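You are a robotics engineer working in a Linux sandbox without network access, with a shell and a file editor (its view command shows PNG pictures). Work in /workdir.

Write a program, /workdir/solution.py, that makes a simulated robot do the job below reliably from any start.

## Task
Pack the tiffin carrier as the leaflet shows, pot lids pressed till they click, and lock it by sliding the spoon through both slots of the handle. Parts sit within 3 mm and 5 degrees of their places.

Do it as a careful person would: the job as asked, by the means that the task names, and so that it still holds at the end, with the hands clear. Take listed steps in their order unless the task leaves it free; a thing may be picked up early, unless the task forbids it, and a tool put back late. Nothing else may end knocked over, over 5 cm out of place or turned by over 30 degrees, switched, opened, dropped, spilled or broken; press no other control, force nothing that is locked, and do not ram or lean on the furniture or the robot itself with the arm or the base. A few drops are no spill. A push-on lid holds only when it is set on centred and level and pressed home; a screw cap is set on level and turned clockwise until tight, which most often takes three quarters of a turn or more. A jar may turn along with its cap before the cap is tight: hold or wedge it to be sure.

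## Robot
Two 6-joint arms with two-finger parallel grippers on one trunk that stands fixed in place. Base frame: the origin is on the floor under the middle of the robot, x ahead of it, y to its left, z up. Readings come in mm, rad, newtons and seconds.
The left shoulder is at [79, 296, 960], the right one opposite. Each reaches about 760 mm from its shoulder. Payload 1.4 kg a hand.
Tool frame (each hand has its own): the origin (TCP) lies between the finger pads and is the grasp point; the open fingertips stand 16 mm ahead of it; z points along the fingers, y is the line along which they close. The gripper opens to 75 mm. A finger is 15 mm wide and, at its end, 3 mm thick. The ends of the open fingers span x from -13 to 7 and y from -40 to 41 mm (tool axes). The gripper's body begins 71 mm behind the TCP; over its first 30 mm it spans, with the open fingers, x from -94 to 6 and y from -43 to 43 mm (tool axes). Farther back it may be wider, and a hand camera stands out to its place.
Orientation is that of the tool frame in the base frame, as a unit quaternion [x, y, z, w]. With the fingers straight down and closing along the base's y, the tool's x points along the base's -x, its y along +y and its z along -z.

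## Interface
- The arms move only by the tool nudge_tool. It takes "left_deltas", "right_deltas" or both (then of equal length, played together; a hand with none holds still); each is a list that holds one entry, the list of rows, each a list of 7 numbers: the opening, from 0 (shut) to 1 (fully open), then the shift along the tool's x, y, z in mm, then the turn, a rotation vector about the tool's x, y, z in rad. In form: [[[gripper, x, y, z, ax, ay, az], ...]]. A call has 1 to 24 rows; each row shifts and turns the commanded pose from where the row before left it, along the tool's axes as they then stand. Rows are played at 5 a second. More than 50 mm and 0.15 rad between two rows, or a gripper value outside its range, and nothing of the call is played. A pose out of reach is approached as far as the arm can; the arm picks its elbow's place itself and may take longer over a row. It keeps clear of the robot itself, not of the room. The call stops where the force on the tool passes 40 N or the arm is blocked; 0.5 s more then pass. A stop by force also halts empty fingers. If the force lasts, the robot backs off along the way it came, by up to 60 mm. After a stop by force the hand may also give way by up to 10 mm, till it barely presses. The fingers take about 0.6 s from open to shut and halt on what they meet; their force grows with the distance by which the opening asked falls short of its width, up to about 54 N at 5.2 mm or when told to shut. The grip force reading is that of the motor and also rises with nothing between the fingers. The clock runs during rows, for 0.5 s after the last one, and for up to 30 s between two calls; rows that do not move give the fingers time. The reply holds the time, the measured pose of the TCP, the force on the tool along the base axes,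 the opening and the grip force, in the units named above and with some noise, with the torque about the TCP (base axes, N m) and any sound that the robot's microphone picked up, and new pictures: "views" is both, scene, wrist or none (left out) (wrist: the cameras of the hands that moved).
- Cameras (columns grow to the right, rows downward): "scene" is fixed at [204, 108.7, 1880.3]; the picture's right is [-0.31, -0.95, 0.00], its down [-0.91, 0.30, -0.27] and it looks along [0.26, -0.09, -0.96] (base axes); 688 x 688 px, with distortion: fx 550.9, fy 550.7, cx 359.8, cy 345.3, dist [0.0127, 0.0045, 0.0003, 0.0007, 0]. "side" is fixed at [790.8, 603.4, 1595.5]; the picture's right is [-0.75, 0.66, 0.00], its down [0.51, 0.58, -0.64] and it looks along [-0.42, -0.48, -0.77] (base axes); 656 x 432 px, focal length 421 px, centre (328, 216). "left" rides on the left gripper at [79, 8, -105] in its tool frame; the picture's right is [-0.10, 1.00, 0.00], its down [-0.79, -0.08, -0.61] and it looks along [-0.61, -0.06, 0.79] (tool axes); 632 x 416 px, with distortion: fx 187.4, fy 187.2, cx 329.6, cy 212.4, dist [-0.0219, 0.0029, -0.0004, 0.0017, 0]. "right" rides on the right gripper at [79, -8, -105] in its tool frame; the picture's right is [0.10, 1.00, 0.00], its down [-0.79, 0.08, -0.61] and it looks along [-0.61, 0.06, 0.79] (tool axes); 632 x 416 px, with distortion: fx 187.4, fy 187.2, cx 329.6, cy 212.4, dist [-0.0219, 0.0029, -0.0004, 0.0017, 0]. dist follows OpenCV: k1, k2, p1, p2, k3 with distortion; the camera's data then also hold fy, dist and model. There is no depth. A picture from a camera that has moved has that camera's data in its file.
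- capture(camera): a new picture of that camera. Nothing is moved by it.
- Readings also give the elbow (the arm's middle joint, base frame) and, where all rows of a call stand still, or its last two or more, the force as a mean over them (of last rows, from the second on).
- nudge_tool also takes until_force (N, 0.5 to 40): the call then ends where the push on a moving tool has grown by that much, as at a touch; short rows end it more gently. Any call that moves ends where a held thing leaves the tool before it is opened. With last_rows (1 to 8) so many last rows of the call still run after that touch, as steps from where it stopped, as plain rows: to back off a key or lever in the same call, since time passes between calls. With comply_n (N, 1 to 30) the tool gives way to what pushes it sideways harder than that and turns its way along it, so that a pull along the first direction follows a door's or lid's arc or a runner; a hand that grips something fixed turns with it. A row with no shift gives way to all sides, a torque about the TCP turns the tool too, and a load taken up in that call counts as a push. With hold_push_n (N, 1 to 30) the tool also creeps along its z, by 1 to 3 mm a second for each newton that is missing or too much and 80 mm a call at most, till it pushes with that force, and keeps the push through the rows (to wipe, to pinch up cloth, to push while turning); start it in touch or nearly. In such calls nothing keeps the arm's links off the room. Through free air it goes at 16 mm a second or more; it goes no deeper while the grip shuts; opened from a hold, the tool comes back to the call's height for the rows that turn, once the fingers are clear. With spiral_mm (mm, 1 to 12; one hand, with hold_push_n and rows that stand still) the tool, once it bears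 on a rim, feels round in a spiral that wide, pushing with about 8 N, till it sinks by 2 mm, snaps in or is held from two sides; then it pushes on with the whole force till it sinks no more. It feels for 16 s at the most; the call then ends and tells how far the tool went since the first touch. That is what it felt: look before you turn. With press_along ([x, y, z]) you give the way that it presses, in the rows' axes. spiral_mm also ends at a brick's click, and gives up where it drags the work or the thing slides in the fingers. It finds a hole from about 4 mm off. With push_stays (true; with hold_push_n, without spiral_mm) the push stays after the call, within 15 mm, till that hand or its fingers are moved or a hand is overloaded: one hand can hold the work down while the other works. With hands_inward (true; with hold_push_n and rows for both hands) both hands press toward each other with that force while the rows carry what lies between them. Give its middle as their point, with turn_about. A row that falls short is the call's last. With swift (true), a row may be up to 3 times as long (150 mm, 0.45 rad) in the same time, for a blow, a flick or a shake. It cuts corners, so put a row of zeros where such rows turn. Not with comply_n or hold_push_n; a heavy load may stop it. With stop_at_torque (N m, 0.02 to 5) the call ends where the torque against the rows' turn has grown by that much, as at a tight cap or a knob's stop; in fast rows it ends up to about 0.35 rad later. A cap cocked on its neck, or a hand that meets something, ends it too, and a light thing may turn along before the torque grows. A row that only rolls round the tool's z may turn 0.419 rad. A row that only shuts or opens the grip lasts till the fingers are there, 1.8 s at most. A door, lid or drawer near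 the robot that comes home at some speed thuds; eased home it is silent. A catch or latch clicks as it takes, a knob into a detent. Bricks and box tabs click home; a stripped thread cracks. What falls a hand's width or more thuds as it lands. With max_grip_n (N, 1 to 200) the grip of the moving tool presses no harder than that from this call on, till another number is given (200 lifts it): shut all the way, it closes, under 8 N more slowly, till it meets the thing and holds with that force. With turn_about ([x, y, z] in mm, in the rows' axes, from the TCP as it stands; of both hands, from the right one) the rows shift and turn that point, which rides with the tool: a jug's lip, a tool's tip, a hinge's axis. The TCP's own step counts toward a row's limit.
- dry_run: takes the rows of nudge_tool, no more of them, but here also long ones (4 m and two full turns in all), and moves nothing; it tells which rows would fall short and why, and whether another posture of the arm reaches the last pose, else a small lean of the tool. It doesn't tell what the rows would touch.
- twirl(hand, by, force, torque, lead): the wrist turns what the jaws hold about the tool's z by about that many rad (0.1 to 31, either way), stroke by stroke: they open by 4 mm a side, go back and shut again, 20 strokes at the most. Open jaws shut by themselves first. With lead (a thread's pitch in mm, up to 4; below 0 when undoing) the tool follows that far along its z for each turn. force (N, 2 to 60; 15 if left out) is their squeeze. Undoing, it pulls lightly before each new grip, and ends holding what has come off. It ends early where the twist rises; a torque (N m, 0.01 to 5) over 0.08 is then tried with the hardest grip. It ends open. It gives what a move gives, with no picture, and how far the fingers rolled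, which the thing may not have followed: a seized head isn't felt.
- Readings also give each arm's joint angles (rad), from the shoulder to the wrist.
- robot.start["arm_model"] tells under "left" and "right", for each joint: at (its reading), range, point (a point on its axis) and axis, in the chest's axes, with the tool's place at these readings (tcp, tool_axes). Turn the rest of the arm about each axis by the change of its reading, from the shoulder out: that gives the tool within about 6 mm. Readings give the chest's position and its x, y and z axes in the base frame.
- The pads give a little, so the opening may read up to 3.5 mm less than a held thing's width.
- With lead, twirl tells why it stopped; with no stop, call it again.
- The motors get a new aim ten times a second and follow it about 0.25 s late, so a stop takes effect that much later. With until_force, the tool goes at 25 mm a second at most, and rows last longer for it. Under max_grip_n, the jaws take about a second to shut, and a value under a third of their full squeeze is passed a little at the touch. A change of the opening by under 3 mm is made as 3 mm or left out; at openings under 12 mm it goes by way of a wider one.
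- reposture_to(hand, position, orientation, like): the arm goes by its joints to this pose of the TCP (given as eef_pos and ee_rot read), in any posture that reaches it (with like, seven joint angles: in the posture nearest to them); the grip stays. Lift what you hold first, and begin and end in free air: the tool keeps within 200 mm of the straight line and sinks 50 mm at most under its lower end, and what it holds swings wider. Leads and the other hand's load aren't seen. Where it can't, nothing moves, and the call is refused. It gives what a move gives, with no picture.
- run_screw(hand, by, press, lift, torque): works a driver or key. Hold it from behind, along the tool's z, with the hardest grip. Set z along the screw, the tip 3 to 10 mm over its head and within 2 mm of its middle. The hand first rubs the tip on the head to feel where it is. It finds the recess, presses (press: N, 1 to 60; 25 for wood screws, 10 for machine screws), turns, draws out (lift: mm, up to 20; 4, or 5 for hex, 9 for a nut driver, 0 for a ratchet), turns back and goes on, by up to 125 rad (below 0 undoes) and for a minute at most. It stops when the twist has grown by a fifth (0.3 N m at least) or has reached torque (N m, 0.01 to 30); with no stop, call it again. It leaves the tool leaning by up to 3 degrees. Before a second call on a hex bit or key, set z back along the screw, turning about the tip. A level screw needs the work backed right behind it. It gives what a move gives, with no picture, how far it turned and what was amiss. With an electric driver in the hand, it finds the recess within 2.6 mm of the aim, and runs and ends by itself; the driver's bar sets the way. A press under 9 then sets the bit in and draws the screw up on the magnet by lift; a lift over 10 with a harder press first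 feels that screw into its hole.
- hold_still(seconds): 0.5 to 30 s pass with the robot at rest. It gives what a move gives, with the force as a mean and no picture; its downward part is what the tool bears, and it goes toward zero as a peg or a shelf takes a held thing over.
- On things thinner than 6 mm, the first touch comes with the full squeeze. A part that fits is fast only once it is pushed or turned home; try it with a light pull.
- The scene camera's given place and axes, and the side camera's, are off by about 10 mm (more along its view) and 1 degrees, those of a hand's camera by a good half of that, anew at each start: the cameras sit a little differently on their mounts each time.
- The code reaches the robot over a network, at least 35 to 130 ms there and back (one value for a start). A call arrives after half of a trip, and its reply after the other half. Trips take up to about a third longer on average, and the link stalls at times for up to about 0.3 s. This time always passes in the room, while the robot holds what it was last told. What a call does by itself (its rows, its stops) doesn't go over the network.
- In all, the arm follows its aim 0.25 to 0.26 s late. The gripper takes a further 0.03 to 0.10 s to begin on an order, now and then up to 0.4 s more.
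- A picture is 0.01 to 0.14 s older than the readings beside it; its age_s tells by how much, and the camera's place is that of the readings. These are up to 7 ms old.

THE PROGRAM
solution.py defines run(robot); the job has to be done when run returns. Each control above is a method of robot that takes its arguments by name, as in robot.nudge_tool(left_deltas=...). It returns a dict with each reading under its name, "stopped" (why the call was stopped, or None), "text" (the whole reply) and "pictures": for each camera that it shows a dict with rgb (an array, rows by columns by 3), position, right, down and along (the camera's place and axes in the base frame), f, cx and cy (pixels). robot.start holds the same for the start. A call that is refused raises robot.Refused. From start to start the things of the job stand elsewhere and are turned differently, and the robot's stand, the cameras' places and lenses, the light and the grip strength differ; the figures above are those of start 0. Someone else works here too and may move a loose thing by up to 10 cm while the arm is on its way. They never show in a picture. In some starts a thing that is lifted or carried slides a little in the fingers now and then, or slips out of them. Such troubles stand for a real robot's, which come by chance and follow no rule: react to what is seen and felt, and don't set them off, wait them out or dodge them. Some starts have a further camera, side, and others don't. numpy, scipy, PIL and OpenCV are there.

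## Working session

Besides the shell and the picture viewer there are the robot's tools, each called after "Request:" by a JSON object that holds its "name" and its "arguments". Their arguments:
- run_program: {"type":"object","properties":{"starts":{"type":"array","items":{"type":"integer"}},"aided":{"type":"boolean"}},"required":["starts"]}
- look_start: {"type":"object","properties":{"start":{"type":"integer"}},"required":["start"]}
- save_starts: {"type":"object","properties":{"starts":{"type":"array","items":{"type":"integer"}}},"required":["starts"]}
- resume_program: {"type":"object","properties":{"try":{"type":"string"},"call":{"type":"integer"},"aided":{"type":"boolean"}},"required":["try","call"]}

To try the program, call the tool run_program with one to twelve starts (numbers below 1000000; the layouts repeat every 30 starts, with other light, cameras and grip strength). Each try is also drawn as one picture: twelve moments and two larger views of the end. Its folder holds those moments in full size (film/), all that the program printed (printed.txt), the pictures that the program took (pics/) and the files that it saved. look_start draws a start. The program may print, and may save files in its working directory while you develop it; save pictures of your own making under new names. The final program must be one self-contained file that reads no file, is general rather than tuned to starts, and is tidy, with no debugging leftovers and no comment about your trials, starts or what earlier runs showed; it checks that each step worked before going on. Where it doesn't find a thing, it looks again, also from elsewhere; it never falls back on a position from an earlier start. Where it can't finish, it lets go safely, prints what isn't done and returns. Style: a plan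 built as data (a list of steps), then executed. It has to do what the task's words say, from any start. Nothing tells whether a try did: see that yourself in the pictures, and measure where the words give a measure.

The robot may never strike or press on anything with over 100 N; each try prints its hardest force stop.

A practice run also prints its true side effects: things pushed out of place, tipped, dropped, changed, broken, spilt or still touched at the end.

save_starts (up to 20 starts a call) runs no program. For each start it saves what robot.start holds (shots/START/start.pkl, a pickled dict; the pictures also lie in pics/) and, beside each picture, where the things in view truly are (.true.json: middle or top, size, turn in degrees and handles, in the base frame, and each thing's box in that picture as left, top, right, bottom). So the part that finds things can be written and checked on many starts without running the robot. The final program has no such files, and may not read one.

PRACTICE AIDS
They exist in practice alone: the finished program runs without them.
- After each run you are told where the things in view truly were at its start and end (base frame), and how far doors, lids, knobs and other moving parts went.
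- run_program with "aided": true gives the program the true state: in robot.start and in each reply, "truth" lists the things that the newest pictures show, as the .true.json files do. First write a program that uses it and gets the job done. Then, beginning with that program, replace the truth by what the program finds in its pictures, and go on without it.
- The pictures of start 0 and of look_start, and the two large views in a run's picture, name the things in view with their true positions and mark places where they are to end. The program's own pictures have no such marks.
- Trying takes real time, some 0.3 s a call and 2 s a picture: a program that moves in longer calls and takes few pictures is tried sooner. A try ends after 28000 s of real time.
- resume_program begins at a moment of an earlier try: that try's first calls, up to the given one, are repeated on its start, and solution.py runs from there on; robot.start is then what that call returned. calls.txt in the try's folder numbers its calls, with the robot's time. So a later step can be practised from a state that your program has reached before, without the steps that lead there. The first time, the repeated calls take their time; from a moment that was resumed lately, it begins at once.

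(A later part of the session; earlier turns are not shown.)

```bash
cd /workdir && cat src/s7*.py
```

```text
# ---------------------------------------------------------------- the arms

class Setback(Exception):
    """A step did not go as planned. `lost` are the things that are not where they were taken to be."""

    def __init__(self, reason, lost=()):
        super().__init__(reason)
        self.lost = list(lost)


class Arm:
    """Moves one hand to true poses, making up for the arm's known errors and for its friction."""

    WIDEST, NEAR = 75.0, 3.5
    PLAY = doubt(0.6, 0.6, 0.15, 0.15)
    MOUNT = np.r_[3.3, 3.3, 8, np.radians([0.37] * 3)]

    def __init__(self, robot, belief, side):
        start = robot.start
        self.robot, self.belief, self.side, self.sign = robot, belief, side, 1 if side == "left" else -1
        self.linkage = Linkage(start["arm_model"][side], np.array(start["chest position"]))
        self.command, self.bias = self.reading_in(start), np.zeros(6)
        self.flange = Flange(belief, self.linkage, self.command)
        self.hand = Node(belief, self.flange, np.eye(4), self.PLAY)
        mount = inverse(self.command) @ Picture(start["pictures"][side]).pose
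        self.camera = Node(belief, self.hand, mount, self.MOUNT)
        self.fingers = Body(belief, "fingers", None, self.hand)
        self.gap, self.opening = start[side + "_finger_gap"], self.WIDEST
        self.force, self.squeeze, self.load, self.sounds, self.passed = np.zeros(3), 0.0, None, [], []

    @property
    def pose(self):
        return self.hand.pose

    def reading_in(self, reply):
        return pose(reply[self.side + "_eef_pos"], Rotation.from_quat(reply[self.side + "_ee_rot"]).as_matrix())

    def read(self, reply):
        reading = self.reading_in(reply)
        distance, angle = apart(self.flange.reading, reading)
        keep = np.exp(-distance / 150 - angle / 30)
        self.hand.local = from_vector(keep * to_vector(self.hand.local))
        self.belief.loosen(self.hand, np.diag(self.PLAY) * np.sqrt(1 - keep ** 2), keep)
        self.flange.read(reading)
        self.gap, self.squeeze = reply[self.side + "_finger_gap"], reply[self.side + "_finger_force"]
        self.force = np.array(reply[self.side + "_wrist_force"], float)
        if reply.get("heard"):
            self.sounds.append(str(reply["heard"]))

    def room(self, targets):
        """How many degrees true poses of the tool leave to the arm's limits."""
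        return self.linkage.room(targets @ inverse(self.flange.offset(self.linkage.error_modes(targets))))

    def aim(self, target):
        """The command that brings the tool to a true pose."""
        reading = self.flange.reading_for(target @ inverse(self.hand.local))
        return moved(reading, self.bias[:3]) @ from_vector(np.r_[0, 0, 0, self.bias[3:]])

    def miss(self, target):
        """What the tool lacks to a true pose: a shift in the world's axes and a turn in its own."""
        return np.r_[target[:3, 3] - self.pose[:3, 3], to_vector(inverse(self.pose) @ target)[3:]]

    def play(self, commands, **options):
        """Runs through commanded poses. A stop by the robot is a setback."""
        for first in range(0, len(commands), 24):
            poses = [self.command, *commands[first:first + 24]]
            rows = [[self.opening / self.WIDEST, *to_vector(inverse(a) @ b).tolist()] for a, b in zip(poses, poses[1:])]
            reply = self.robot.nudge_tool(**{self.side + "_deltas": [rows]}, **options)
            self.command = poses[-1]
            self.read(reply)
            short = [key for key in reply if "out of reach" in key]
            if reply["stopped"] or short:
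                self.command = self.flange.reading
                raise Setback(f"the {self.side} arm was stopped: {reply['stopped'] or short[0]}")

    def slide(self, command):
        self.play(between(self.command, command, 14, 4))

    def go(self, corners):
        """Moves through free air along straight lines, with a rest at each corner."""
        commands, start, step = [], self.pose, 32 if self.load else 45
        for corner in corners:
            for target in between(start, corner, step, step / 5.6):
                previous = commands[-1] if commands else self.command
                commands += list(between(previous, self.aim(target), 49, 8.4))
            commands, start = commands + commands[-1:], corner
        self.passed += corners
        self.play(commands[:-1])
        self.bias += 0.5 * self.miss(corners[-1])

    def error(self, target, way=0 * Z):
        """How far the fingers and their load are from a pose; a miss along the way counts half."""
        points = np.r_[ring(25, 0), carry(self.load.local, self.load.shape.points[::8])] if self.load else ring(25, 0)
        misses = carry(target, points) - carry(self.pose, points)
        return np.sqrt(np.mean(dot(misses, misses) - 0.75 * (misses @ way) ** 2))

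    def is_blocked(self, way):
        return (self.command - self.flange.reading)[:3, 3] @ way > 4 and -self.force @ way > 7

    def creep(self, target, tolerance, leg=50, give=np.inf):
        """Moves straight to a pose and corrects what friction leaves. Tells whether it got there.

        It eases off where the force rises, or where something holds the hand back by more than `give`.
        """
        way = unit(self.miss(target)[:3]) * (np.linalg.norm(self.miss(target)[:3]) > 3)
        points, bias = list(between(self.pose, target, leg, 20)), self.bias.copy()
        self.passed.append(target)
        for k, point in enumerate(points + [target] * 3):
            self.slide(self.aim(point))
            if self.is_blocked(way) or np.linalg.norm((self.bias - bias + self.miss(point))[:3]) > give:
                error, self.bias = self.error(target), bias
                self.slide(self.aim(self.pose))
                return error < self.NEAR
            self.bias += 0.7 * self.miss(point)
            if k >= len(points) - 1 and self.error(target, way) < tolerance:
                return True
        return self.error(target) < self.NEAR

    def press_down(self):
        """Presses straight down, harder each time till something clicks, and eases off. Tells whether it clicked."""
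        def clicked():
            return any(word in sound for sound in self.sounds for word in ("snap", "click"))

        start = self.command
        for force in range(0, 36, 5):
            if clicked() or self.force[2] > 28:
                break
            self.slide(self.linkage.exerting(moved(start, -5 * Z), -force * Z))
        self.slide(start)
        return clicked()

    def open_to(self, gap):
        self.opening = float(min(gap, self.WIDEST))
        self.play([self.command], max_grip_n=200)

    def grip(self, opening, force):
        """Shuts the fingers on a thing, as far as an opening or a force. A call that ends early is made again."""
        self.opening = opening
        try:
            self.play([self.command] * 2, max_grip_n=force)
        except Setback:
            self.play([self.command] * 2)

    def holds(self, width):
        return self.squeeze > 1 and self.gap > 0.5 and abs(self.gap - width + 1) < 4

    def hulls(self):
        """The convex pieces of the gripper that its camera sees."""
        pieces = [cuts[k:k + 2].reshape(-1, 3) for cuts in finger_cuts(self.gap) for k in range(len(cuts) - 1)]
        return [carry(self.pose, corners) for corners in pieces + [PALM, MOTOR]]

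    def viewpoint(self, place, farthest):
        """A pose above all things from which the camera sees a place on the table."""
        way = (place - self.linkage.base)[:2]
        distance = np.clip(np.linalg.norm(way) - 80, 220, farthest)
        heading = np.degrees(np.arctan2(way[1], way[0]))
        return pose((*(self.linkage.base[:2] + distance * unit(way)), TABLE_HEIGHT + 250)) @ pointing(heading, distance / 10 - 20)

    def parking(self):
        return self.viewpoint(self.linkage.base + [80, 200 * self.sign, 0], 220)


# ---------------------------------------------------------------- the table and what stands on it

TABLE_HEIGHT = 759.0
WITHIN_REACH = (200, -660), (780, 660)

# The things, in the order in which they are sought, and how many there are of each.
THINGS = [("leaflet", leaflet_shape(), 1), ("pot lid", pot_lid_shape(), 3), ("spoon", spoon_shape(), 1),
          ("carrier lid", lid_shape(), 1), ("red tin", tin_shape("red"), 1), ("green tin", tin_shape("green"), 1),
          ("yellow tin", tin_shape("yellow"), 1), ("frame", frame_shape(), 1),
          ("pot", pot_shape(), 3), ("white laddoo", laddoo_shape("white"), 2), ("roll", roll_shape(), 3),
          ("orange laddoo", laddoo_shape("orange"), 2), ("handle", handle_shape(), 1), ("divider", divider_shape(), 1)]


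class World:
    """All that the program knows of the things, the hands and the cameras."""

    def __init__(self, robot):
        self.robot, self.belief = robot, Belief()
        self.arms = [Arm(robot, self.belief, side) for side in ("left", "right")]
        self.bodies = [Body(self.belief, name, shape) for name, shape, count in THINGS for _ in range(count)]
        self.scene = Node(self.belief, None, Picture(robot.start["pictures"]["scene"]).pose,
                          np.r_[10, 10, 20, np.radians([1, 1, 1])])

    def __getitem__(self, name):
        return next(body for body in self.bodies if body.name == name)

    def solids(self, without=None):
        return [solid for body in self.bodies if not body.rides_on(without) for solid in body.solids()]

    def fit(self, body):
        """How well the last picture showed a body, with what rides on it, where it is taken to be."""
        riders = [other for other in self.bodies if other.rides_on(body)]
        return sum(other.seen * other.support for other in riders) / max(sum(other.seen for other in riders), 40)

    def take_picture(self, arm=None):
        name = arm.side if arm else "scene"
        picture = Picture(self.robot.capture(camera=name)["pictures"][name])
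        picture.pose = (arm.camera if arm else self.scene).pose
        picture.block_out(arm.hulls() if arm else [])
        return picture

    def sight(self, picture, arm=None):
        """Corrects all estimates by a picture of an arm's camera, or of the scene camera."""
        if arm is None:
            return Sighting(self.belief, picture, self.scene, self.bodies).run([self.bodies])
        arm.fingers.shape = gripper_shape(arm.gap, arm.sign)
        standing = [body for body in self.bodies if body is not arm.load]
        return Sighting(self.belief, picture, arm.camera, self.bodies, arm.fingers).run([[arm.fingers], standing])

    def look(self, arm):
        picture = self.take_picture(arm)
        self.sight(picture, arm)
        return picture

    def locate(self, sought, pictures):
        """Puts things where the pictures show them best on the table, clear of all the others."""
        search = Search(pictures, *WITHIN_REACH, TABLE_HEIGHT)
        known = [body for body in self.bodies if body not in sought and body.parent is None]

        def is_free(places):
            solids = [solid for other in self.bodies if any(map(other.rides_on, known)) for solid in other.solids()]
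            raised = places + 10 * Z
            free = np.any([p.shows(raised) & ~hidden_by(solids, p.pose[:3, 3], raised) for p in pictures], axis=0)
            for other in known:
                local = carry(inverse(other.pose), places)
                free &= np.hypot(local[:, 0], local[:, 1]) > other.shape.radius + body.shape.radius
                free &= (local[:, 0] < 100) | (other.name != "leaflet")
            return free

        for body in sorted(sought, key=self.bodies.index):
            frame = search.best(body.shape, is_free)
            if frame is None:
                raise Setback(f"the {body.name} is nowhere to be seen", sought)
            body.settle(None, frame, doubt(4, 0.3, 0.3, 4) if tilt_of(frame) < 1 else doubt(4, 4, 6, 0))
            known.append(body)

    def tell_tins_apart(self, tins, pictures):
        """The tins differ in the colour of their bands."""
        solids = self.solids()

        def votes(colour, tin):
            spots = carry(tin.pose, TIN_BAND)
            return sum(picture.likeness(colour, picture.project(spots))
                       @ (picture.shows(spots) & ~hidden_by(solids, picture.pose[:3, 3], spots)) for picture in pictures)

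        order = max(permutations(tins), key=lambda order: sum(votes(a.name.split()[0], b) for a, b in zip(tins, order)))
        for tin, frame in zip(tins, [tin.pose for tin in order]):
            tin.local = frame

    def find_heading(self, body, pictures):
        """Turns a nearly round body to where its lugs, rings or straps show best."""
        def fit(frame, picture):
            eye = carry(inverse(frame), picture.pose[:3, 3])
            points, spans = body.shape.outline(eye)
            shown = picture.shows(carry(frame, points)) & ~hidden_by(body.shape.solids, eye, points)
            pixels, ahead = (picture.project(carry(frame, p[shown])) for p in (points, points + spans))
            tangents = ahead - pixels
            return picture.edge_score(pixels, tangents[:, ::-1] * [1, -1], 1) @ np.minimum(np.linalg.norm(tangents, axis=1), 4)

        turns = headings(3, 360 / len(body.shape.turns))
        best = max(turns, key=lambda way: sum(fit(body.pose @ way, picture) for picture in pictures))
        if abs(yaw_of(best)) > 4:
            body.settle(body.parent, body.pose @ best, doubt(2, 0.3, 0.3, 2))
        return abs(yaw_of(best))

    def glance(self, arm, place, farthest):
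        """A parked hand goes out to look at a place, and comes back."""
        arm.go([arm.viewpoint(place, farthest)])
        picture = self.look(arm)
        arm.go([arm.parking()])
        return picture

    def survey(self, sought):
        """With the arms parked, finds things in the scene's picture and has the hands' cameras bear that out."""
        pictures, doubtful = [self.take_picture()], sought
        laden = {body.parent for body in self.bodies}
        for farthest in (300, 470, 400, 470, 350) if sought else ():
            for body in laden.intersection(doubtful):
                body.loosen(doubt(15, 0.3, 0.3, 8))
            self.locate([body for body in doubtful if body not in laden], pictures)
            self.sight(pictures[0])
            for arm in self.arms:
                own = [body.pose[:3, 3] for body in doubtful if arm.sign * body.pose[1, 3] >= 0]
                if own:
                    pictures.append(self.glance(arm, np.mean(own, 0) if farthest == 300 else own[0], farthest))
                    doubtful = [body for body in doubtful if not body.shows_well()]
            if not doubtful:
                break
        self.tell_tins_apart([body for body in sought if body.name.endswith("tin")], pictures)
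        for body in sought:
            if body.name.endswith(("tin", "frame")) and body not in laden:
                self.find_heading(body, pictures)
```

```bash
cd /workdir && cat src/s9*.py
```

```text
# ---------------------------------------------------------------- how each part is handled

@dataclass
class Handling:
    """The tool's poses on a part to choose from, and the part's width between the pads.

    The fingers shut as far as `shut` or `force` lets them, and the part may then lie `unsure` mm off. They are `spare`
    wider than the part as they come and `release` wider as they leave. Where they don't fit in beside it, they let
    it go from the least of the `drops` that gives them room. It sits right if it leans by less than `lean` degrees.
    """
    grips: np.ndarray
    width: float
    shut: float = 0.0
    force: float = 200.0
    unsure: float = 0.6
    spare: float = 12.0
    release: float = 4.0
    drops: tuple = (0,)
    lift: float = 55.0
    lean: float = 5.0


def grips(places, holds, rolls=(0,)):
    return np.array([place @ turn(X, roll) @ hold for place, hold, roll in product(places, holds, rolls)])


def both_ways(places):
    return [place @ way for place in places for way in HALF_TURNS]


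ACROSS = turn(Z, 90)
TIN_RIMS = both_ways([way @ shift(0, 64, TIN_HEIGHT) for way in headings(10) if abs(way[1, 1]) < 0.9])
TIN = Handling(grips(TIN_RIMS, [pinch(20, pitch) for pitch in range(10, 61, 10)]), 3, spare=20, release=12, lean=2.6)
LADDOO = Handling(grips([shift(z=17.3)], [nip(1.5, 12, pitch) for pitch in range(0, 51, 5)], (-5, 0, 5)),
                  37, shut=34, force=3, unsure=1.6, drops=(16, 20, 24, 29))
HANDLING = {
    "frame": Handling(grips(both_ways([shift(0, 69, STRAP_TOP - 11)]), [nip(-2, 3, pitch) for pitch in range(10, 61, 10)]),
                      2.8, spare=22, release=16, lift=12),
    "red tin": TIN, "green tin": TIN, "yellow tin": TIN, "orange laddoo": LADDOO, "white laddoo": LADDOO,
    "pot": Handling(grips([shift(z=35)], [pinch(10, pitch) for pitch in range(0, 56, 5)]),
                    40, shut=37, force=15, release=3, drops=(0, 4)),
    "pot lid": Handling(grips([shift(z=11)], [pinch(7, pitch) for pitch in range(0, 56, 5)]), 45.5, release=3),
    "divider": Handling(grips(both_ways([turn(Z, 45) @ shift(x, 0, 36) for x in (25, 35)]),
                              [pinch(16, pitch) for pitch in range(10, 51, 10)]), 2.6, spare=20, release=10),
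    "roll": Handling(grips([shift(0, y, 10.3) @ ACROSS for y in (-12, 0, 12)], [nip(2.5, 13, pitch) for pitch in range(0, 51, 10)],
                           range(-30, 31, 10)), 21, shut=18.6, spare=11, drops=(0, 4, 8, 12, 16)),
    "carrier lid": Handling(grips([shift(z=24)], [pinch(8, pitch) for pitch in range(10, 51, 5)]),
                            28.4, force=40, spare=16, release=10, lean=2.6),
    "handle": Handling(grips([shift(z=70.3) @ ACROSS], [nip(-2, 6, pitch) for pitch in range(0, 51, 10)], range(-75, 76, 15)),
                       17, release=10),
    "spoon": Handling(grips([shift(0, -88.2, 2.5) @ ACROSS], [nip(-2, 6, pitch) for pitch in range(20, 51, 5)]), 34, release=10),
}


# ---------------------------------------------------------------- the plan

@dataclass(eq=False)
class Step:
    """An action of the job on a part. Its place is given in the frame of its base, or in the world if it has none.

    The part comes by way of the `entry` offsets from that place, with a look at each. One that `clicks` is pressed home.
    """
    action: str
    name: str
    base: str = None
    place: np.ndarray = None
    entry: tuple = ()
    clicks: bool = False


def from_above(*heights):
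    return tuple((0, 0, height) for height in heights + (0,))


def between_the_straps(height, *lower):
    return ((-80, 0, height),) + from_above(height, *lower)


PLAN = [
    Step("draw_near", "frame", entry=from_above(12)),
    Step("pack", "red tin", "frame", shift(z=FRAME_FLOOR), between_the_straps(172, 150, 12)),
    Step("clear_away", "handle", entry=from_above(55, 12)),
    *[Step("pack", "pot", "red tin", pose(seat[:3, 3]), from_above(65, 22, 8)) for seat in SEATS[::-1]],
    *[Step("pack", "pot lid", "red tin", pose(seat[:3, 3] + 28 * Z), from_above(38, 22, 11), clicks=True) for seat in SEATS[::-1]],
    Step("lay_flat", "carrier lid", entry=from_above(55, 12)),
    Step("pack", "green tin", "frame", shift(z=FRAME_FLOOR + TIN_PITCH), between_the_straps(122, 100, 12)),
    Step("pack", "divider", "green tin", shift(z=TIN_FLOOR), from_above(65, 40, 12)),
    *[Step("pack", "orange laddoo", "green tin", shift(0, y, TIN_FLOOR), from_above(65, 35)) for y in (35, -35)],
    *[Step("pack", "white laddoo", "green tin", shift(x, 0, TIN_FLOOR), from_above(65, 35)) for x in (35, -35)],
    Step("pack", "yellow tin", "frame", shift(z=FRAME_FLOOR + 2 * TIN_PITCH), between_the_straps(72, 50, 12)),
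    *[Step("pack", "roll", "yellow tin", shift(x, 0, TIN_FLOOR), from_above(65, 28)) for x in (-34, 0, 34)],
    Step("pack", "carrier lid", "yellow tin", shift(z=TIN_PITCH), between_the_straps(14)),
    Step("pack", "handle", "frame", shift(z=169.5), from_above(60, 45, 28)),
    Step("pack", "spoon", "frame", shift(0, -16.3, 181.6), tuple((0, -y, 0) for y in (200, 184, 174, 160, 100, 50, 36, 20, 0))),
]


# ---------------------------------------------------------------- the job

@dataclass
class Way:
    """Which arm takes which part from where with what grip. The turns are those that leave the part as it is."""
    cost: float
    arm: Arm
    part: Body
    origin: np.ndarray
    grip: np.ndarray
    put_turn: np.ndarray
    drop: float


class Job:
    """Carries out the steps of the plan."""

    ATTEMPTS = 5
    HOVER = 55.0
    GIVE = 8.0
    EASY = 12.0
    WORTH_A_MOVE = 6.0

    def __init__(self, robot):
        self.world = World(robot)
        self.frame = self.world["frame"]
        self.lost, self.packed, self.homes, self.frame_home = list(self.world.bodies), [], {}, None
        self.way, self.trail = None, []
        self.random = np.random.default_rng(0)

    # -------- choosing

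    def goal(self, step):
        """Where a step's part belongs. A base that is alike from both sides is taken as it faces the robot."""
        if step.base is None:
            return step.place
        base = self.world[step.base]
        return min(base.pose @ base.shape.turns, key=lambda frame: abs(yaw_of(frame))) @ step.place

    def candidates(self, step):
        """The parts that a step may use; one that lies amiss in the carrier comes first."""
        parts = [body for body in self.world.bodies if body.name == step.name and body not in self.packed]
        return [part for part in parts if part.parent is not None] or parts

    def choose(self, step, whim=0.0):
        """The easiest way to do a step. With some whim, a way that is nearly as easy may be taken."""
        world, handling, parts, ways = self.world, HANDLING[step.name], self.candidates(step), []
        turns, goal = parts[0].shape.turns, self.goal(step)
        offsets = np.array(step.entry, float) @ goal[:3, :3].T
        offsets = np.concatenate([between(pose(b), pose(a), 35, 1)[:, :3, 3] for a, b in zip(offsets, offsets[1:])])
        for arm in world.arms:
            picks = []
            for part in parts:
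                tools = part.pose @ turns[:, None] @ handling.grips
                paths = [tools, drawn_back(tools, 25), drawn_back(tools, self.HOVER), moved(tools, handling.lift * Z)]
                picks.append(strain(arm, np.stack(paths, 2), handling.width + handling.spare, world.solids(), 4))
            for drop in handling.drops if np.isfinite(picks).any() else ():
                tools = goal @ turns[:, None] @ handling.grips
                low = moved(tools, (drop - 4 * step.clicks) * Z)
                paths = [low, drawn_back(low, 30)] + [moved(tools, np.maximum(offset, (-np.inf, -np.inf, drop))) for offset in offsets]
                puts = strain(arm, np.stack(paths, 2), handling.width + handling.release, world.solids(parts[0]), 2)
                puts += 0.5 * drop + whim * self.random.random(puts.shape[1])
                for part, pick in zip(parts, picks):
                    k = np.argmin(pick.min(0) + puts.min(0))
                    ways.append(Way(pick[:, k].min() + puts[:, k].min(), arm, part, part.pose @ turns[pick[:, k].argmin()],
                                    handling.grips[k], turns[puts[:, k].argmin()], drop))
        way = min(ways, key=lambda way: way.cost, default=None)
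        if way is None or not np.isfinite(way.cost):
            raise Setback(f"the {step.name} is out of reach")
        return way

    def rehearse(self, step, place, limit=np.inf):
        """By how much the later steps would be harder than easy if a step left its part at a place. Gives up at a limit."""
        world, packed = self.world, list(self.packed)
        before = [(body, body.parent, body.local) for body in world.bodies]
        spare_place, world[step.name].local, total = self.spare_place(), place, 0.0
        for later in PLAN[PLAN.index(step) + 1:]:
            if later.action == "clear_away":
                world[later.name].local = spare_place
            elif later.action == "pack" and total < limit:
                try:
                    way = self.choose(later)
                    part, cost = way.part, way.cost - 0.5 * way.drop
                except Setback:
                    part, cost = self.candidates(later)[0], 100.0
                total += max(0.0, cost - self.EASY)
                part.parent = world[later.base]
                part.local = inverse(part.parent.pose) @ self.goal(later)
                self.packed.append(part)
        for body, parent, local in before:
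            body.parent, body.local = parent, local
        self.packed = packed
        return total

    def spare_place(self):
        """The place on the table that the first tin leaves free."""
        tin = self.world["red tin"]
        return pose(self.homes.get(tin, tin.pose)[:3, 3])

    # -------- moving and looking

    def travel(self, arm, goal):
        """Moves by a clear way: briskly where there is room, else in corrected steps."""
        corners = []
        for corner, clear in route(arm, goal, self.world.solids(arm.load)) + [(None, 0)]:
            if clear > 10:
                corners.append(corner)
                continue
            if corners:
                arm.go(corners)
                corners = []
            if corner is not None and not arm.creep(corner, 3, leg=40 + 8 * max(clear, 0)):
                raise Setback(f"something is in the way of the {arm.side} hand")

    def park(self, arm):
        if apart(arm.pose, arm.parking())[0] > 60:
            self.travel(arm, arm.parking())

    def watch(self, arm, *bodies):
        """Looks closely at things, any of which may have shifted a little. What fits badly is sought more widely.

        Other things that have plainly left their places are noted as lost.
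        """
        world, picture = self.world, self.world.take_picture(arm)

        def seek(things, factor):
            for body in things:
                body.may_have_moved(factor)
            if things:
                world.sight(picture, arm)

        def worse_than(least, things):
            return [body for body in things if world.fit(body) < least]

        seek(bodies, 1)
        gone = [body for body in worse_than(0.2, bodies) if body.parent is None or body is arm.load and body.seen > 120]
        missing = [body for body in world.bodies if body.is_missing() and body not in (*bodies, *self.lost)]
        seek(worse_than(0.3, bodies) + missing, 3)
        self.lost += [body for body in missing if body.is_missing()]
        for factor in 8, 2:
            seek(worse_than(0.3, gone), factor)
        for body in worse_than(0.25, gone):
            raise Setback(f"the {body.name} is not where it was", worse_than(0.25, gone))

    def around(self, step):
        """The things that a step's part goes into."""
        return [body for body in self.world.bodies if step.base and self.world[step.base].rides_on(body)]

    # -------- taking and putting

    def take(self, way, step):
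        arm, part, handling = way.arm, way.part, HANDLING[step.name]
        leans = tilt_of(way.origin) > 3
        part.settle(part.parent, way.origin, doubt(2, 2, 2, 2) if leans or part.parent else doubt(2, 0.3, 0.3, 2))
        self.travel(arm, drawn_back(part.pose @ way.grip, self.HOVER))
        arm.open_to(handling.width + handling.spare)
        self.watch(arm, part)
        if self.lost:
            raise Setback(f"the {self.lost[0].name} has been moved")
        self.trail = [drawn_back(part.pose @ way.grip, self.HOVER)]
        if apart(arm.pose, self.trail[0])[0] > 4:
            arm.creep(self.trail[0], 2.5)
            self.watch(arm, part)
        if not arm.creep(part.pose @ way.grip, 1.2, leg=30, give=self.GIVE):
            raise Setback(f"the fingers came down on the {part.name}", [part])
        arm.grip(handling.shut, handling.force)
        if not arm.holds(handling.width):
            raise Setback(f"the fingers missed the {part.name}", [part])
        if part.parent is None:
            self.homes[part], exits = part.pose, [handling.lift * Z]
        else:
            exits = np.array(step.entry[-2::-1]) @ self.goal(step)[:3, :3].T
        off_centre = (inverse(arm.pose) @ part.pose @ way.grip)[1, 3]
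        part.settle(arm.hand, moved(part.pose, -off_centre * arm.pose[:3, 1]), doubt(handling.unsure, handling.unsure, 1, 1))
        arm.load, arm.sounds, arm.passed, self.trail = part, [], [], []
        for target in [moved(arm.pose, offset) for offset in exits]:
            arm.creep(target, 6, leg=60)
        self.watch(arm, part)

    def holding_at(self, way, step, offset):
        """The tool's pose when it holds the part at an offset from its place.

        A push-on lid is aimed a little short, since the soft wrist yields forward when it bears on the rim.
        """
        if apart(way.part.local, inverse(way.grip))[1] > (5 if step.clicks else 12):
            raise Setback(f"the {step.name} has turned in the fingers")
        offset = np.maximum(offset, (-np.inf, -np.inf, way.drop))
        tool = self.goal(step) @ pose(offset) @ way.put_turn @ inverse(way.part.local)
        return moved(tool, step.clicks * tool[:3, 2] * [-1.3, -1.3, 0])

    def advance(self, way, step, start, end):
        """Brings the held part from one offset to the next. Where it catches, it tries again a little aside."""
        arm, is_last = way.arm, not any(end)
        across = (X, Y) if start[1] == end[1] else (X, Z)
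        self.trail.append(arm.pose)
        for aside in [0 * X] + [size * axis for axis in across[::-1] for size in (1.5, -1.5)]:
            if aside.any():
                arm.creep(self.trail[-1], 3)
                self.watch(arm, way.part, *self.around(step))
                arm.creep(self.holding_at(way, step, start + aside), 1.0)
            if arm.creep(self.holding_at(way, step, end + aside), 1.5 if is_last and not way.drop else 1.0, give=self.GIVE):
                if not is_last:
                    return self.watch(arm, way.part, *self.around(step))
                if not step.clicks or arm.press_down():
                    return None
        raise Setback(f"the {step.name} does not go in")

    def release(self, way, base):
        arm, part, handling = way.arm, way.part, HANDLING[way.part.name]
        if base is None or way.drop:
            floor = shift(z=TABLE_HEIGHT) if base is None else base.pose @ shift(z=TIN_FLOOR)
            above = inverse(floor) @ part.pose
            part.settle(base, floor @ shift(*above[:2, 3]) @ turn(Z, yaw_of(above)), doubt(2, 0.3, 0.3, 2))
        else:
            part.settle(base, part.pose, doubt(1.5, 1.5, 1.5, 1.5))
        arm.load, self.trail = None, []
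        arm.open_to(max(handling.width, arm.gap + 1) + handling.release)
        arm.creep(drawn_back(arm.pose, 30), 6)

    def put(self, way, step):
        arm, part = way.arm, way.part
        self.travel(arm, self.holding_at(way, step, step.entry[0]))
        part.may_have_moved(2)
        self.watch(arm, part, *self.around(step))
        if arm.error(self.holding_at(way, step, step.entry[0])) > 2.5:
            arm.creep(self.holding_at(way, step, step.entry[0]), 2)
        for start, end in zip(step.entry, step.entry[1:]):
            self.advance(way, step, start, end)
        self.release(way, step.base and self.world[step.base])
        self.watch(arm, part, *self.around(step))

    def move(self, step, whim):
        """Takes a part to its place and leaves it there."""
        self.way = way = self.choose(step, whim)
        for arm in self.world.arms:
            if arm is not way.arm:
                self.park(arm)
        self.take(way, step)
        self.put(way, step)

    def misfit(self, part, step):
        """How many mm a part is off its place, and by how many degrees it leans and is turned."""
        misses = [to_vector(inverse(self.goal(step) @ way) @ part.pose) * part.shape.shown for way in part.shape.turns]
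        miss = min(misses, key=lambda miss: np.linalg.norm(miss[3:]))
        return np.linalg.norm(miss[:3] * [1, 1, 0.7]), np.degrees(np.hypot(*miss[3:5])), np.degrees(abs(miss[5]))

    # -------- the actions

    def is_vacant(self, place, body):
        """Whether a tin could stand at a place if the body were away."""
        disc = carry(place, np.r_[ring(70, 8, 36), ring(35, 8)])
        return all(solid.distance(disc).min() > 12 for solid in self.world.solids(body))

    def move_if_easier(self, step, places, whim):
        """Moves a part to the best of some places if the later steps are then clearly easier."""
        part = self.world[step.name]
        best, least = None, self.rehearse(step, part.pose) - self.WORTH_A_MOVE
        for place in places:
            if least > (0 if best is None else 3) and self.is_vacant(place, part):
                total = self.rehearse(step, place, least)
                best, least = (place, total) if total < least else (best, least)
        if best is not None:
            self.move(replace(step, place=best), whim)

    def draw_near(self, step, whim):
        """Brings the empty frame better within reach, by less than 5 cm from where it was found."""
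        home = min(self.frame_home @ HALF_TURNS, key=lambda frame: abs(yaw_of(frame)))
        shifts = [np.maximum(38 * turn(Z, angle)[:3, 0], (-35, -38, 0)) for angle in (180, 215, 145, 250, 110)]
        self.move_if_easier(step, [moved(home, offset) @ turn(Z, -18) for offset in shifts], whim)

    def clear_away(self, step, whim):
        """Takes the handle from in front of the frame if it would hinder the hands there."""
        self.move_if_easier(step, [self.spare_place()], whim)

    def lay_flat(self, step, whim):
        """A lid that leans on a tin is laid down beside it, so that it doesn't fall when the tin is lifted."""
        lid = self.world[step.name]
        if tilt_of(lid.pose) > 5:
            downhill, below = unit(lid.pose[:3, 2] * [1, 1, 0]), pose((*lid.pose[:2, 3], TABLE_HEIGHT))
            places = [moved(below, far * turn(Z, angle)[:3, :3] @ downhill) for far in (35, 50) for angle in (0, 30, -30, 60, -60)]
            place = next((place for place in places if self.is_vacant(place, lid)), self.spare_place())
            self.move(replace(step, place=place), whim)

    def pack(self, step, whim):
        self.move(step, whim)
        distance, lean, twist = self.misfit(self.way.part, step)
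        if (distance > 4 or lean > HANDLING[step.name].lean or twist > 5) and not (self.way.drop or step.clicks):
            raise Setback(f"the {step.name} is {distance:.1f} mm and {max(lean, twist):.1f} degrees off its place")
        self.packed.append(self.way.part)

    # -------- after a setback

    def free_hand(self):
        """Takes the working hand back out the way it came, and puts back what it still holds."""
        way, trail, self.way, self.trail = self.way, self.trail, None, []
        if way is None:
            return
        arm, part, handling = way.arm, way.part, HANDLING[way.part.name]
        if arm.load and not arm.holds(handling.width):
            part.settle(None, shift(), np.zeros(6))
            arm.load = None
            self.lost.append(part)
        if not arm.load and arm.opening < handling.width:
            arm.open_to(handling.width + handling.release)
        for target in trail[::-1]:
            arm.creep(target, 3)
        if arm.load:
            self.way = way
            self.put_back(way)
            self.way = None

    def put_back(self, way):
        """Sets the held part down at its home: level if the arm can, else with the hand as it took it."""
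        arm, part, lift = way.arm, way.part, HANDLING[way.part.name].lift * Z
        tools = self.homes[part] @ part.shape.turns @ np.array([inverse(part.local), way.grip])[:, None]
        costs = strain(arm, np.stack([tools, moved(tools, lift)], 2), arm.gap + 8, self.world.solids(part), 4) + [[0], [3]]
        tool = tools.reshape(-1, 4, 4)[costs.argmin()]
        self.travel(arm, moved(tool, lift))
        arm.creep(tool, 2, leg=15, give=self.GIVE)
        self.release(replace(way, drop=0), None)
        self.lost.append(part)

    def find_lost(self):
        for arm in self.world.arms:
            self.park(arm)
        self.world.survey([body for body in self.world.bodies if body in self.lost and body.parent is None])
        self.lost = []
        if self.frame_home is None:
            self.frame_home = self.frame.pose

    def do(self, step):
        """Does one step, and begins it anew after a setback."""
        for attempt in range(self.ATTEMPTS):
            try:
                self.free_hand()
                if self.lost:
                    self.find_lost()
                getattr(self, step.action)(step, whim=2.0 * attempt)
                self.way = None
                return True
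            except Setback as setback:
                print(f"{step.name}: {setback}")
                self.lost += setback.lost
        return False

    def set_down(self):
        """Lowers what a hand could not put back till it rests on something, and lets go of it."""
        for arm in self.world.arms:
            if arm.load:
                arm.creep(moved(arm.pose, (TABLE_HEIGHT - arm.load.pose[2, 3]) * Z), 2, leg=15, give=self.GIVE)
                arm.load = None
                arm.open_to(arm.gap + 12)
                arm.creep(drawn_back(arm.pose, 30), 6)

    def finish(self):
        """Lets go of whatever is held and takes the hands away."""
        for action in self.free_hand, self.set_down, *[partial(self.park, arm) for arm in self.world.arms]:
            try:
                action()
            except Setback as setback:
                print(setback)


def run(robot):
    job, steps = Job(robot), list(PLAN)
    while steps and job.do(steps[0]):
        steps.pop(0)
    job.finish()
    left = [step.name for step in steps if step.action == "pack"]
    print("Not done: " + ", ".join(left) if left else "The carrier is packed and locked.")
```

```bash
cd /workdir && cat src/s5*.py src/s3*.py
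```

```text
# ---------------------------------------------------------------- where things truly are

def doubt(across, up, tilt, yaw):
    """Standard deviations of a pose, from mm and degrees."""
    return np.r_[across, across, up, np.radians([tilt, tilt, yaw])]


class Belief:
    """The joint uncertainty of all estimated poses (a Kalman filter's covariance)."""

    def __init__(self):
        self.covariance = np.zeros((0, 0))
        self.nodes = []

    def enter(self, node, sizes):
        start = len(self.covariance)
        self.covariance = np.pad(self.covariance, (0, len(sizes)))
        self.nodes.append(node)
        node.slot = slice(start, start + len(sizes))
        self.loosen(node, np.diag(sizes))

    def loosen(self, node, motions, keep=1.0):
        """Keeps that share of a node's error and adds a fresh one, made of the motions in a matrix's columns."""
        self.covariance[node.slot] *= keep
        self.covariance[:, node.slot] *= keep
        self.covariance[node.slot, node.slot] += motions @ motions.T

    def correct(self, change):
        for node in self.nodes:
            node.correct(change[node.slot])

    def jacobian(self, node):
        """How a node twists in the world with each of the estimated numbers."""
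        result = np.zeros((6, len(self.covariance)))
        while node is not None:
            result[:, node.slot] = node.twists()
            node = node.parent
        return result


class Node:
    """A frame whose pose in its parent is estimated."""

    def __init__(self, belief, parent, local, sizes):
        self.parent, self.local = parent, local
        belief.enter(self, sizes)

    @property
    def pose(self):
        return self.local if self.parent is None else self.parent.pose @ self.local

    def twists(self):
        return adjoint(self.pose)

    def correct(self, change):
        self.local = self.local @ from_vector(change)

    def rides_on(self, other):
        return self is other or (self.parent is not None and self.parent.rides_on(other))


class Flange(Node):
    """Where an arm's tool stands, going by its reading and by the errors learned of that arm."""

    def __init__(self, belief, linkage, reading):
        self.linkage, self.errors = linkage, np.zeros(len(linkage.ERROR_SIZES))
        super().__init__(belief, None, reading, linkage.ERROR_SIZES)
        self.read(reading)

    def read(self, reading):
        self.reading, self.modes = reading, self.linkage.error_modes(reading)
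        self.correct(0)

    def offset(self, modes):
        centre = pose(self.linkage.wrist)
        return centre @ from_vector(modes @ self.errors) @ inverse(centre)

    def correct(self, change):
        self.errors = self.errors + change
        self.local = self.reading @ self.offset(self.modes)

    def twists(self):
        return adjoint(self.reading @ pose(self.linkage.wrist)) @ self.modes

    def reading_for(self, target):
        """The reading at which the tool truly stands at the target."""
        reading = target @ inverse(self.offset(self.modes))
        for _ in range(2):
            reading = target @ inverse(self.offset(self.linkage.error_modes(reading)))
        return reading


class Body(Node):
    """A node with a shape. After a look, `seen` is the length of its edges in view, `support` how well they fit."""

    def __init__(self, belief, name, shape, parent=None):
        super().__init__(belief, parent, np.eye(4), np.zeros(6))
        self.shape, self.seen, self.support, self.colour = shape, 0.0, 0.0, None
        self.belief, self.name = belief, name

    def loosen(self, sizes, keep=1.0):
        self.belief.loosen(self, np.diag(sizes * self.shape.shown), keep)

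    def may_have_moved(self, factor):
        """Allows for what can happen to the body between two looks, times a factor."""
        if self.parent is None:
            self.loosen(min(factor, max(3, self.shape.radius / 5)) * doubt(1.5, 0.1, 0.1, 1.5))
        elif isinstance(self.parent, Body):
            self.loosen(factor * doubt(0.3, 0.1, 0.1, 0.2))
        elif self.shape.globes:
            self.belief.loosen(self, factor * self.shape.slack * adjoint(inverse(self.local))[:, :3] * [0.7, 0.2, 0.7])
        else:
            in_the_jaws = adjoint(inverse(self.local)) * np.r_[1, 0.4, 1, np.radians([1, 2, 1])]
            self.belief.loosen(self, factor * self.shape.slack * self.shape.shown[:, None] * in_the_jaws)

    def settle(self, parent, frame, sizes):
        """Takes the body to be at that pose in the world, and to ride on the parent from now on."""
        self.parent, self.local = parent, frame if parent is None else inverse(parent.pose) @ frame
        self.loosen(sizes, keep=0)

    def shows_well(self):
        return self.seen > 40 and self.support > 0.28 and (self.colour is None or self.colour > 0.35)

    def is_missing(self):
        """Whether the last picture had a good view of a loose body's place and showed nothing of it there."""
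        in_view = self.parent is None and self.shape.radius > 0 and self.seen > max(110, 4 * self.shape.radius)
        return in_view and self.support < 0.15 and (self.colour is None or self.colour < 0.3)

    def solids(self):
        frame = self.pose
        return [solid.placed(frame) for solid in self.shape.solids]


class Sighting:
    """Brings the belief into line with the edges in one picture."""

    EDGE_WEIGHT = 0.35
    LEAST_SUPPORT = 0.22

    def __init__(self, belief, picture, camera, bodies, fingers=None):
        self.belief, self.picture, self.camera = belief, picture, camera
        self.bodies, self.fingers = bodies + [fingers] * (fingers is not None), fingers
        self.change = np.zeros(len(belief.covariance))
        self.random = np.random.default_rng(0)
        self.edges = {}

    def apply(self, change):
        self.belief.correct(change)
        self.change += change
        self.picture.pose = self.camera.pose

    def pick_edges(self):
        """Keeps, of each body, the edge points that the camera can see."""
        self.picture.pose = self.camera.pose
        eye = self.picture.pose[:3, 3]
        solids = [solid for body in self.bodies for solid in body.solids()]
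        outlines = [body.shape.outline(carry(inverse(body.pose), eye)) for body in self.bodies]
        owner = np.concatenate([np.full(len(points), k) for k, (points, _) in enumerate(outlines)])
        points = np.concatenate([carry(body.pose, points) for body, (points, _) in zip(self.bodies, outlines)])
        shown = self.picture.shows(points) | np.array([body is self.fingers for body in self.bodies])[owner]
        shown[shown] = ~hidden_by(solids, eye, points[shown])
        self.edges = {body: (points[shown[owner == k]], spans[shown[owner == k]])
                      for k, (body, (points, spans)) in enumerate(zip(self.bodies, outlines))
                      if shown[owner == k].sum() >= 6}
        return solids

    def linearise(self, body):
        """Pixels, normals and weights of a body's edge points, their flow, and the twist that drives it."""
        points, spans = self.edges[body]
        frame = body.pose
        points = carry(frame, points)
        flow = self.picture.flow(points)
        tangents = np.einsum("nij,nj->ni", flow[..., :3], spans @ frame[:3, :3].T)
        weights = np.minimum(np.linalg.norm(tangents, axis=1) / 3, 1)
        twist = self.belief.jacobian(body) - self.belief.jacobian(self.camera)
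        return self.picture.project(points), unit(tangents[:, ::-1] * [1, -1]), weights, flow, twist

    def search(self, bodies, covariance):
        """Tries many poses of the bodies within their doubt and moves to the best. Returns the doubt left."""
        parts = [self.linearise(body) for body in bodies if body in self.edges]
        if not parts:
            return covariance
        pixels, normals, weights = (np.concatenate([part[k] for part in parts]) for k in range(3))
        slopes = np.concatenate([flow @ twist for *_, flow, twist in parts])
        chosen = np.searchsorted(np.cumsum(weights), np.linspace(0.01, 0.999, 300) * weights.sum())
        pixels, normals, slopes = pixels[chosen], normals[chosen], slopes[chosen]
        flat = slopes.reshape(2 * len(chosen), -1)
        values, vectors = np.linalg.eigh(covariance)
        root = vectors * np.sqrt(np.maximum(values, 0))
        _, sizes, ways = np.linalg.svd(flat @ root, full_matrices=False)
        modes, sizes = root @ ways[:6].T, sizes[:6] / np.sqrt(len(chosen)) + 1e-6
        if sizes[0] < 0.7:
            return covariance
        moves, best, width = (flat @ modes).T, np.zeros((1, 6)), np.full(6, 1.4)
        for sigma in [s for s in (8, 4, 2) if s < sizes[0]] + [1, 1]:
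            tries = best[self.random.integers(len(best), size=1500)] + self.random.normal(size=(1500, 6)) * width
            tries[:len(best)], tries[-1] = best, 0
            scores = self.picture.edge_score(pixels + (tries @ moves).reshape(len(tries), -1, 2), normals, sigma)
            merit = scores.mean(1) - dot(tries, tries) * 0.15 / (weights.sum() + 10)
            best, width = tries[np.argsort(-merit)[:20]], np.minimum(0.7, 0.5 * sigma / sizes)
        self.apply(modes @ best[0])
        return covariance - (modes * (sizes ** 2 / (sizes ** 2 + 0.1))) @ modes.T

    def refine(self, bodies, sigmas):
        """Draws the bodies' edges to the nearest ones in the picture. Returns the covariance after that."""
        prior = posterior = self.belief.covariance
        bodies = [body for body in bodies if body in self.edges]
        for sigma in sigmas if bodies else ():
            information, pull = np.zeros_like(prior), np.zeros(len(prior))
            for body in bodies:
                pixels, normals, weights, flow, twist = self.linearise(body)
                offsets, clear = self.picture.edges_across(pixels, normals, int(2.5 * sigma + 1))
                near = clear * np.exp(-0.5 * (offsets / sigma) ** 2)
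                total = near.sum(1)
                trust = weights * np.minimum(total, 1) * total / (total + 0.15)
                body.seen, body.support = 3 * weights.sum(), trust.sum() / weights.sum()
                slopes = np.einsum("ni,nij->nj", normals, flow)
                trusted = slopes.T * trust * self.EDGE_WEIGHT
                information += twist.T @ (trusted @ slopes) @ twist
                pull += twist.T @ (trusted @ (dot(near, offsets) / np.maximum(total, 1e-9)))
            posterior = np.linalg.solve(np.eye(len(prior)) + prior @ information, prior)
            self.apply(posterior @ (pull + information @ self.change) - self.change)
        return (posterior + posterior.T) / 2

    def judge_colours(self, solids):
        for body in self.bodies:
            spots = carry(body.pose, body.shape.spots)
            spots = spots[self.picture.shows(spots) & ~hidden_by(solids, self.picture.pose[:3, 3], spots)]
            enough = len(spots) >= 3 and body.shape.colour != "steel"
            body.colour = self.picture.likeness(body.shape.colour, self.picture.project(spots)).mean() if enough else None

    def run(self, groups):
        """Each group of bodies is first searched for as one. Bodies that don't fit are left as they were."""
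        for body in self.bodies:
            body.seen = body.support = 0.0
        left = self.belief.covariance
        self.pick_edges()
        for group in groups:
            left = self.search(group, left)
        self.pick_edges()
        for body in sorted(self.edges, key=lambda body: -len(self.edges[body][0])):
            left = self.search([body], left)
        self.refine(self.bodies, (1.3, 1.0))
        solids = self.pick_edges()
        self.refine(self.bodies, (0.9, 0.7, 0.7))
        self.judge_colours(solids)
        fitting = [body for body in self.edges if body.support > self.LEAST_SUPPORT]
        if fitting:
            self.belief.covariance = self.refine(fitting, (0.7, 0.7, 0.7))
        else:
            self.apply(-self.change.copy())


# ---------------------------------------------------------------- pictures

# Ranges of log(red / green), log(green / blue) and log(brightness / the picture's median).
COLOURS = {
    "blue": ((-2.0, -0.08), (-2.0, -0.04), (-1.0, 2.0)),
    "green": ((-2.0, 0.05), (0.2, 3.0), (-2.0, 0.5)),
    "red": ((0.45, 3.0), (-0.3, 0.65), (-1.5, 0.5)),
    "yellow": ((0.0, 0.5), (0.8, 4.0), (-1.5, 2.0)),
    "chutney": ((0.42, 1.0), (0.12, 0.7), (0.05, 2.0)),
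    "orange": ((-0.08, 0.5), (0.33, 1.4), (0.15, 2.0)),
    "white": ((-0.14, 0.17), (-0.12, 0.22), (0.1, 2.0)),
    "steel": ((-0.14, 0.17), (-0.12, 0.22), (-0.6, 2.0)),
    "black": ((-0.15, 0.24), (-0.15, 0.26), (-4.0, 0.2)),
}
DIRECTIONS = 8


def blurred(image, sigma):
    return cv2.GaussianBlur(image, (0, 0), sigma)


def direction_of(normals):
    return np.round(np.arctan2(normals[..., 1], normals[..., 0]) * DIRECTIONS / np.pi).astype(int) % DIRECTIONS


def edge_maps(tone):
    """For each direction of the normal, a map of how clearly an edge runs through each pixel."""
    dx, dy = (cv2.Sobel(tone, cv2.CV_32F, *order, scale=1 / 8) for order in ((1, 0), (0, 1)))
    xx, yy, xy = (np.einsum("ijc,ijc->ij", a, b) for a, b in ((dx, dx), (dy, dy), (dx, dy)))
    power = np.hypot(xx - yy, 2 * xy)
    angle = 0.5 * np.arctan2(2 * xy, xx - yy)
    rows, columns = np.indices(power.shape, np.float32)
    clear = power / (power + 25)
    for step in -1, 1:
        clear *= power >= cv2.remap(power, columns + step * np.cos(angle), rows + step * np.sin(angle), cv2.INTER_LINEAR)
    return np.array([clear * np.maximum(2.5 * np.cos(2 * (angle - k * np.pi / DIRECTIONS)) - 1.5, 0)
                     for k in range(DIRECTIONS)], np.float32)


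def spread_out(maps, sigma):
    """Edge maps that reach about sigma pixels, and in which mere clutter counts for nothing."""
    return np.array([(blurred(m, sigma) - blurred(m, 3 * sigma)) * 3.7 * sigma for m in maps])


class Picture:
    """One camera's picture with its lens. `pose` is where the camera is taken to be."""

    def __init__(self, data):
        rgb = np.asarray(data["rgb"])[..., :3].astype(np.float32)
        self.height, self.width = rgb.shape[:2]
        self.focal = np.array([data["f"], data.get("fy", data["f"])], float)
        self.centre = np.array([data["cx"], data["cy"]], float) - 0.5
        self.dist = np.array(data.get("dist", np.zeros(5)), float)
        u, _, v = np.linalg.svd(np.array([data["right"], data["down"], data["along"]], float).T)
        self.pose = pose(data["position"], u @ v)
        self.tone = blurred(np.sqrt((rgb + 12) * 160), 0.6)
        self.light = blurred((rgb + 4) ** 2.2, 0.6)
        red, green, blue = np.moveaxis(np.log(blurred(rgb, 0.7) + 6), 2, 0)
        bright = np.maximum(red, np.maximum(green, blue))
        self.hues = np.dstack([red - green, green - blue, bright - np.median(bright)])
        self.free = np.ones(rgb.shape[:2], np.float32)
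        self.maps = {}

    def project(self, points):
        """Pixels of points in the world."""
        local = (points - self.pose[:3, 3]) @ self.pose[:3, :3]
        depth = np.maximum(local[..., 2], 1e-3)
        x, y = local[..., 0] / depth, local[..., 1] / depth
        k1, k2, p1, p2, k3 = self.dist
        r = np.minimum(x * x + y * y, 6.0)
        scale = 1 + r * (k1 + r * (k2 + r * k3))
        return np.stack([x * scale + 2 * p1 * x * y + p2 * (r + 2 * x * x),
                         y * scale + 2 * p2 * x * y + p1 * (r + 2 * y * y)], -1) * self.focal + self.centre

    def flow(self, points):
        """How the pixels of points move under a small twist of the points, as (point, 2, 6)."""
        pixels = self.project(points)
        slopes = np.stack([(self.project(points + 0.01 * axis) - pixels) * 100 for axis in (X, Y, Z)], -1)
        return np.concatenate([slopes, np.cross(points[:, None], slopes)], -1)

    def sample(self, image, pixels):
        flat = np.clip(pixels.reshape(-1, 2), -99, 9999).astype(np.float32)
        padded = np.resize(flat, (len(flat) // 256 + 1, 256, 2))
        values = cv2.remap(image, padded, None, cv2.INTER_LINEAR, borderMode=cv2.BORDER_REPLICATE)
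        return values.reshape((-1,) + image.shape[2:])[:len(flat)].reshape(pixels.shape[:-1] + image.shape[2:])

    def block_out(self, hulls):
        """Marks the picture's border and what convex bodies cover as showing nothing else."""
        covered = np.pad(np.zeros((self.height - 2, self.width - 2), np.uint8), 1, constant_values=1)
        for corners in hulls:
            cv2.fillConvexPoly(covered, cv2.convexHull(np.round(self.project(corners)).astype(np.int32)), 1)
        self.free = 1 - cv2.dilate(covered, np.ones((5, 5))).astype(np.float32)

    def shows(self, points):
        return self.sample(self.free, self.project(points)) > 0.5

    def likeness(self, colour, pixels):
        """How well the picture has that colour at the pixels, from 0 to 1."""
        low, high = np.array(COLOURS[colour], np.float32).T
        hues = self.sample(self.hues, pixels)
        return np.clip(0.5 + np.minimum(hues - low, high - hues).min(-1) / 0.16, 0, 1)

    def edge_score(self, pixels, normals, sigma):
        """How near the pixels lie to edges that have these normals."""
        if sigma not in self.maps:
            if None not in self.maps:
                self.maps[None] = edge_maps(self.tone)
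            self.maps[sigma] = spread_out(self.maps[None], sigma)
        columns = np.clip(np.round(pixels[..., 0]).astype(int), 0, self.width - 1)
        rows = np.clip(np.round(pixels[..., 1]).astype(int), 0, self.height - 1)
        return self.maps[sigma][direction_of(normals), rows, columns]

    def edges_across(self, pixels, normals, reach):
        """Offsets of the edges that cross each normal within reach, and how clear each is (0 to 1).

        An edge lies where the light itself changes fastest, for a lens blurs the light and not the tone.
        """
        steps = np.arange(-reach - 1.0, reach + 1.01, 0.5)
        along = normals[:, ::-1] * [1, -1]
        grid = (pixels[:, None, None] + steps[None, :, None, None] * normals[:, None, None]
                + np.array([-1.7, 0, 1.7])[None, None, :, None] * along[:, None, None])
        tone, light = (values[:, 2:] - values[:, :-2] for values in (self.sample(self.tone, grid), self.sample(self.light, grid)))
        contrast, size = (np.linalg.norm(slope[:, :, 0] + slope[:, :, 1] + slope[:, :, 2], axis=-1) / 3 for slope in (tone, light))
        clear = np.maximum(contrast - 0.4 * np.linalg.norm(tone[:, :, 0] - tone[:, :, 2], axis=-1), 0)[:, 1:-1]
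        before, at, after = size[:, :-2], size[:, 1:-1], size[:, 2:]
        peak = (at > before) & (at >= after)
        offsets = steps[2:-2] + peak * 0.25 * (after - before) / np.maximum(2 * at - before - after, 1e-6)
        return offsets, peak * clear ** 2 / (clear ** 2 + 25) * (0.5 + 0.5 * clear / (clear + 15))
```

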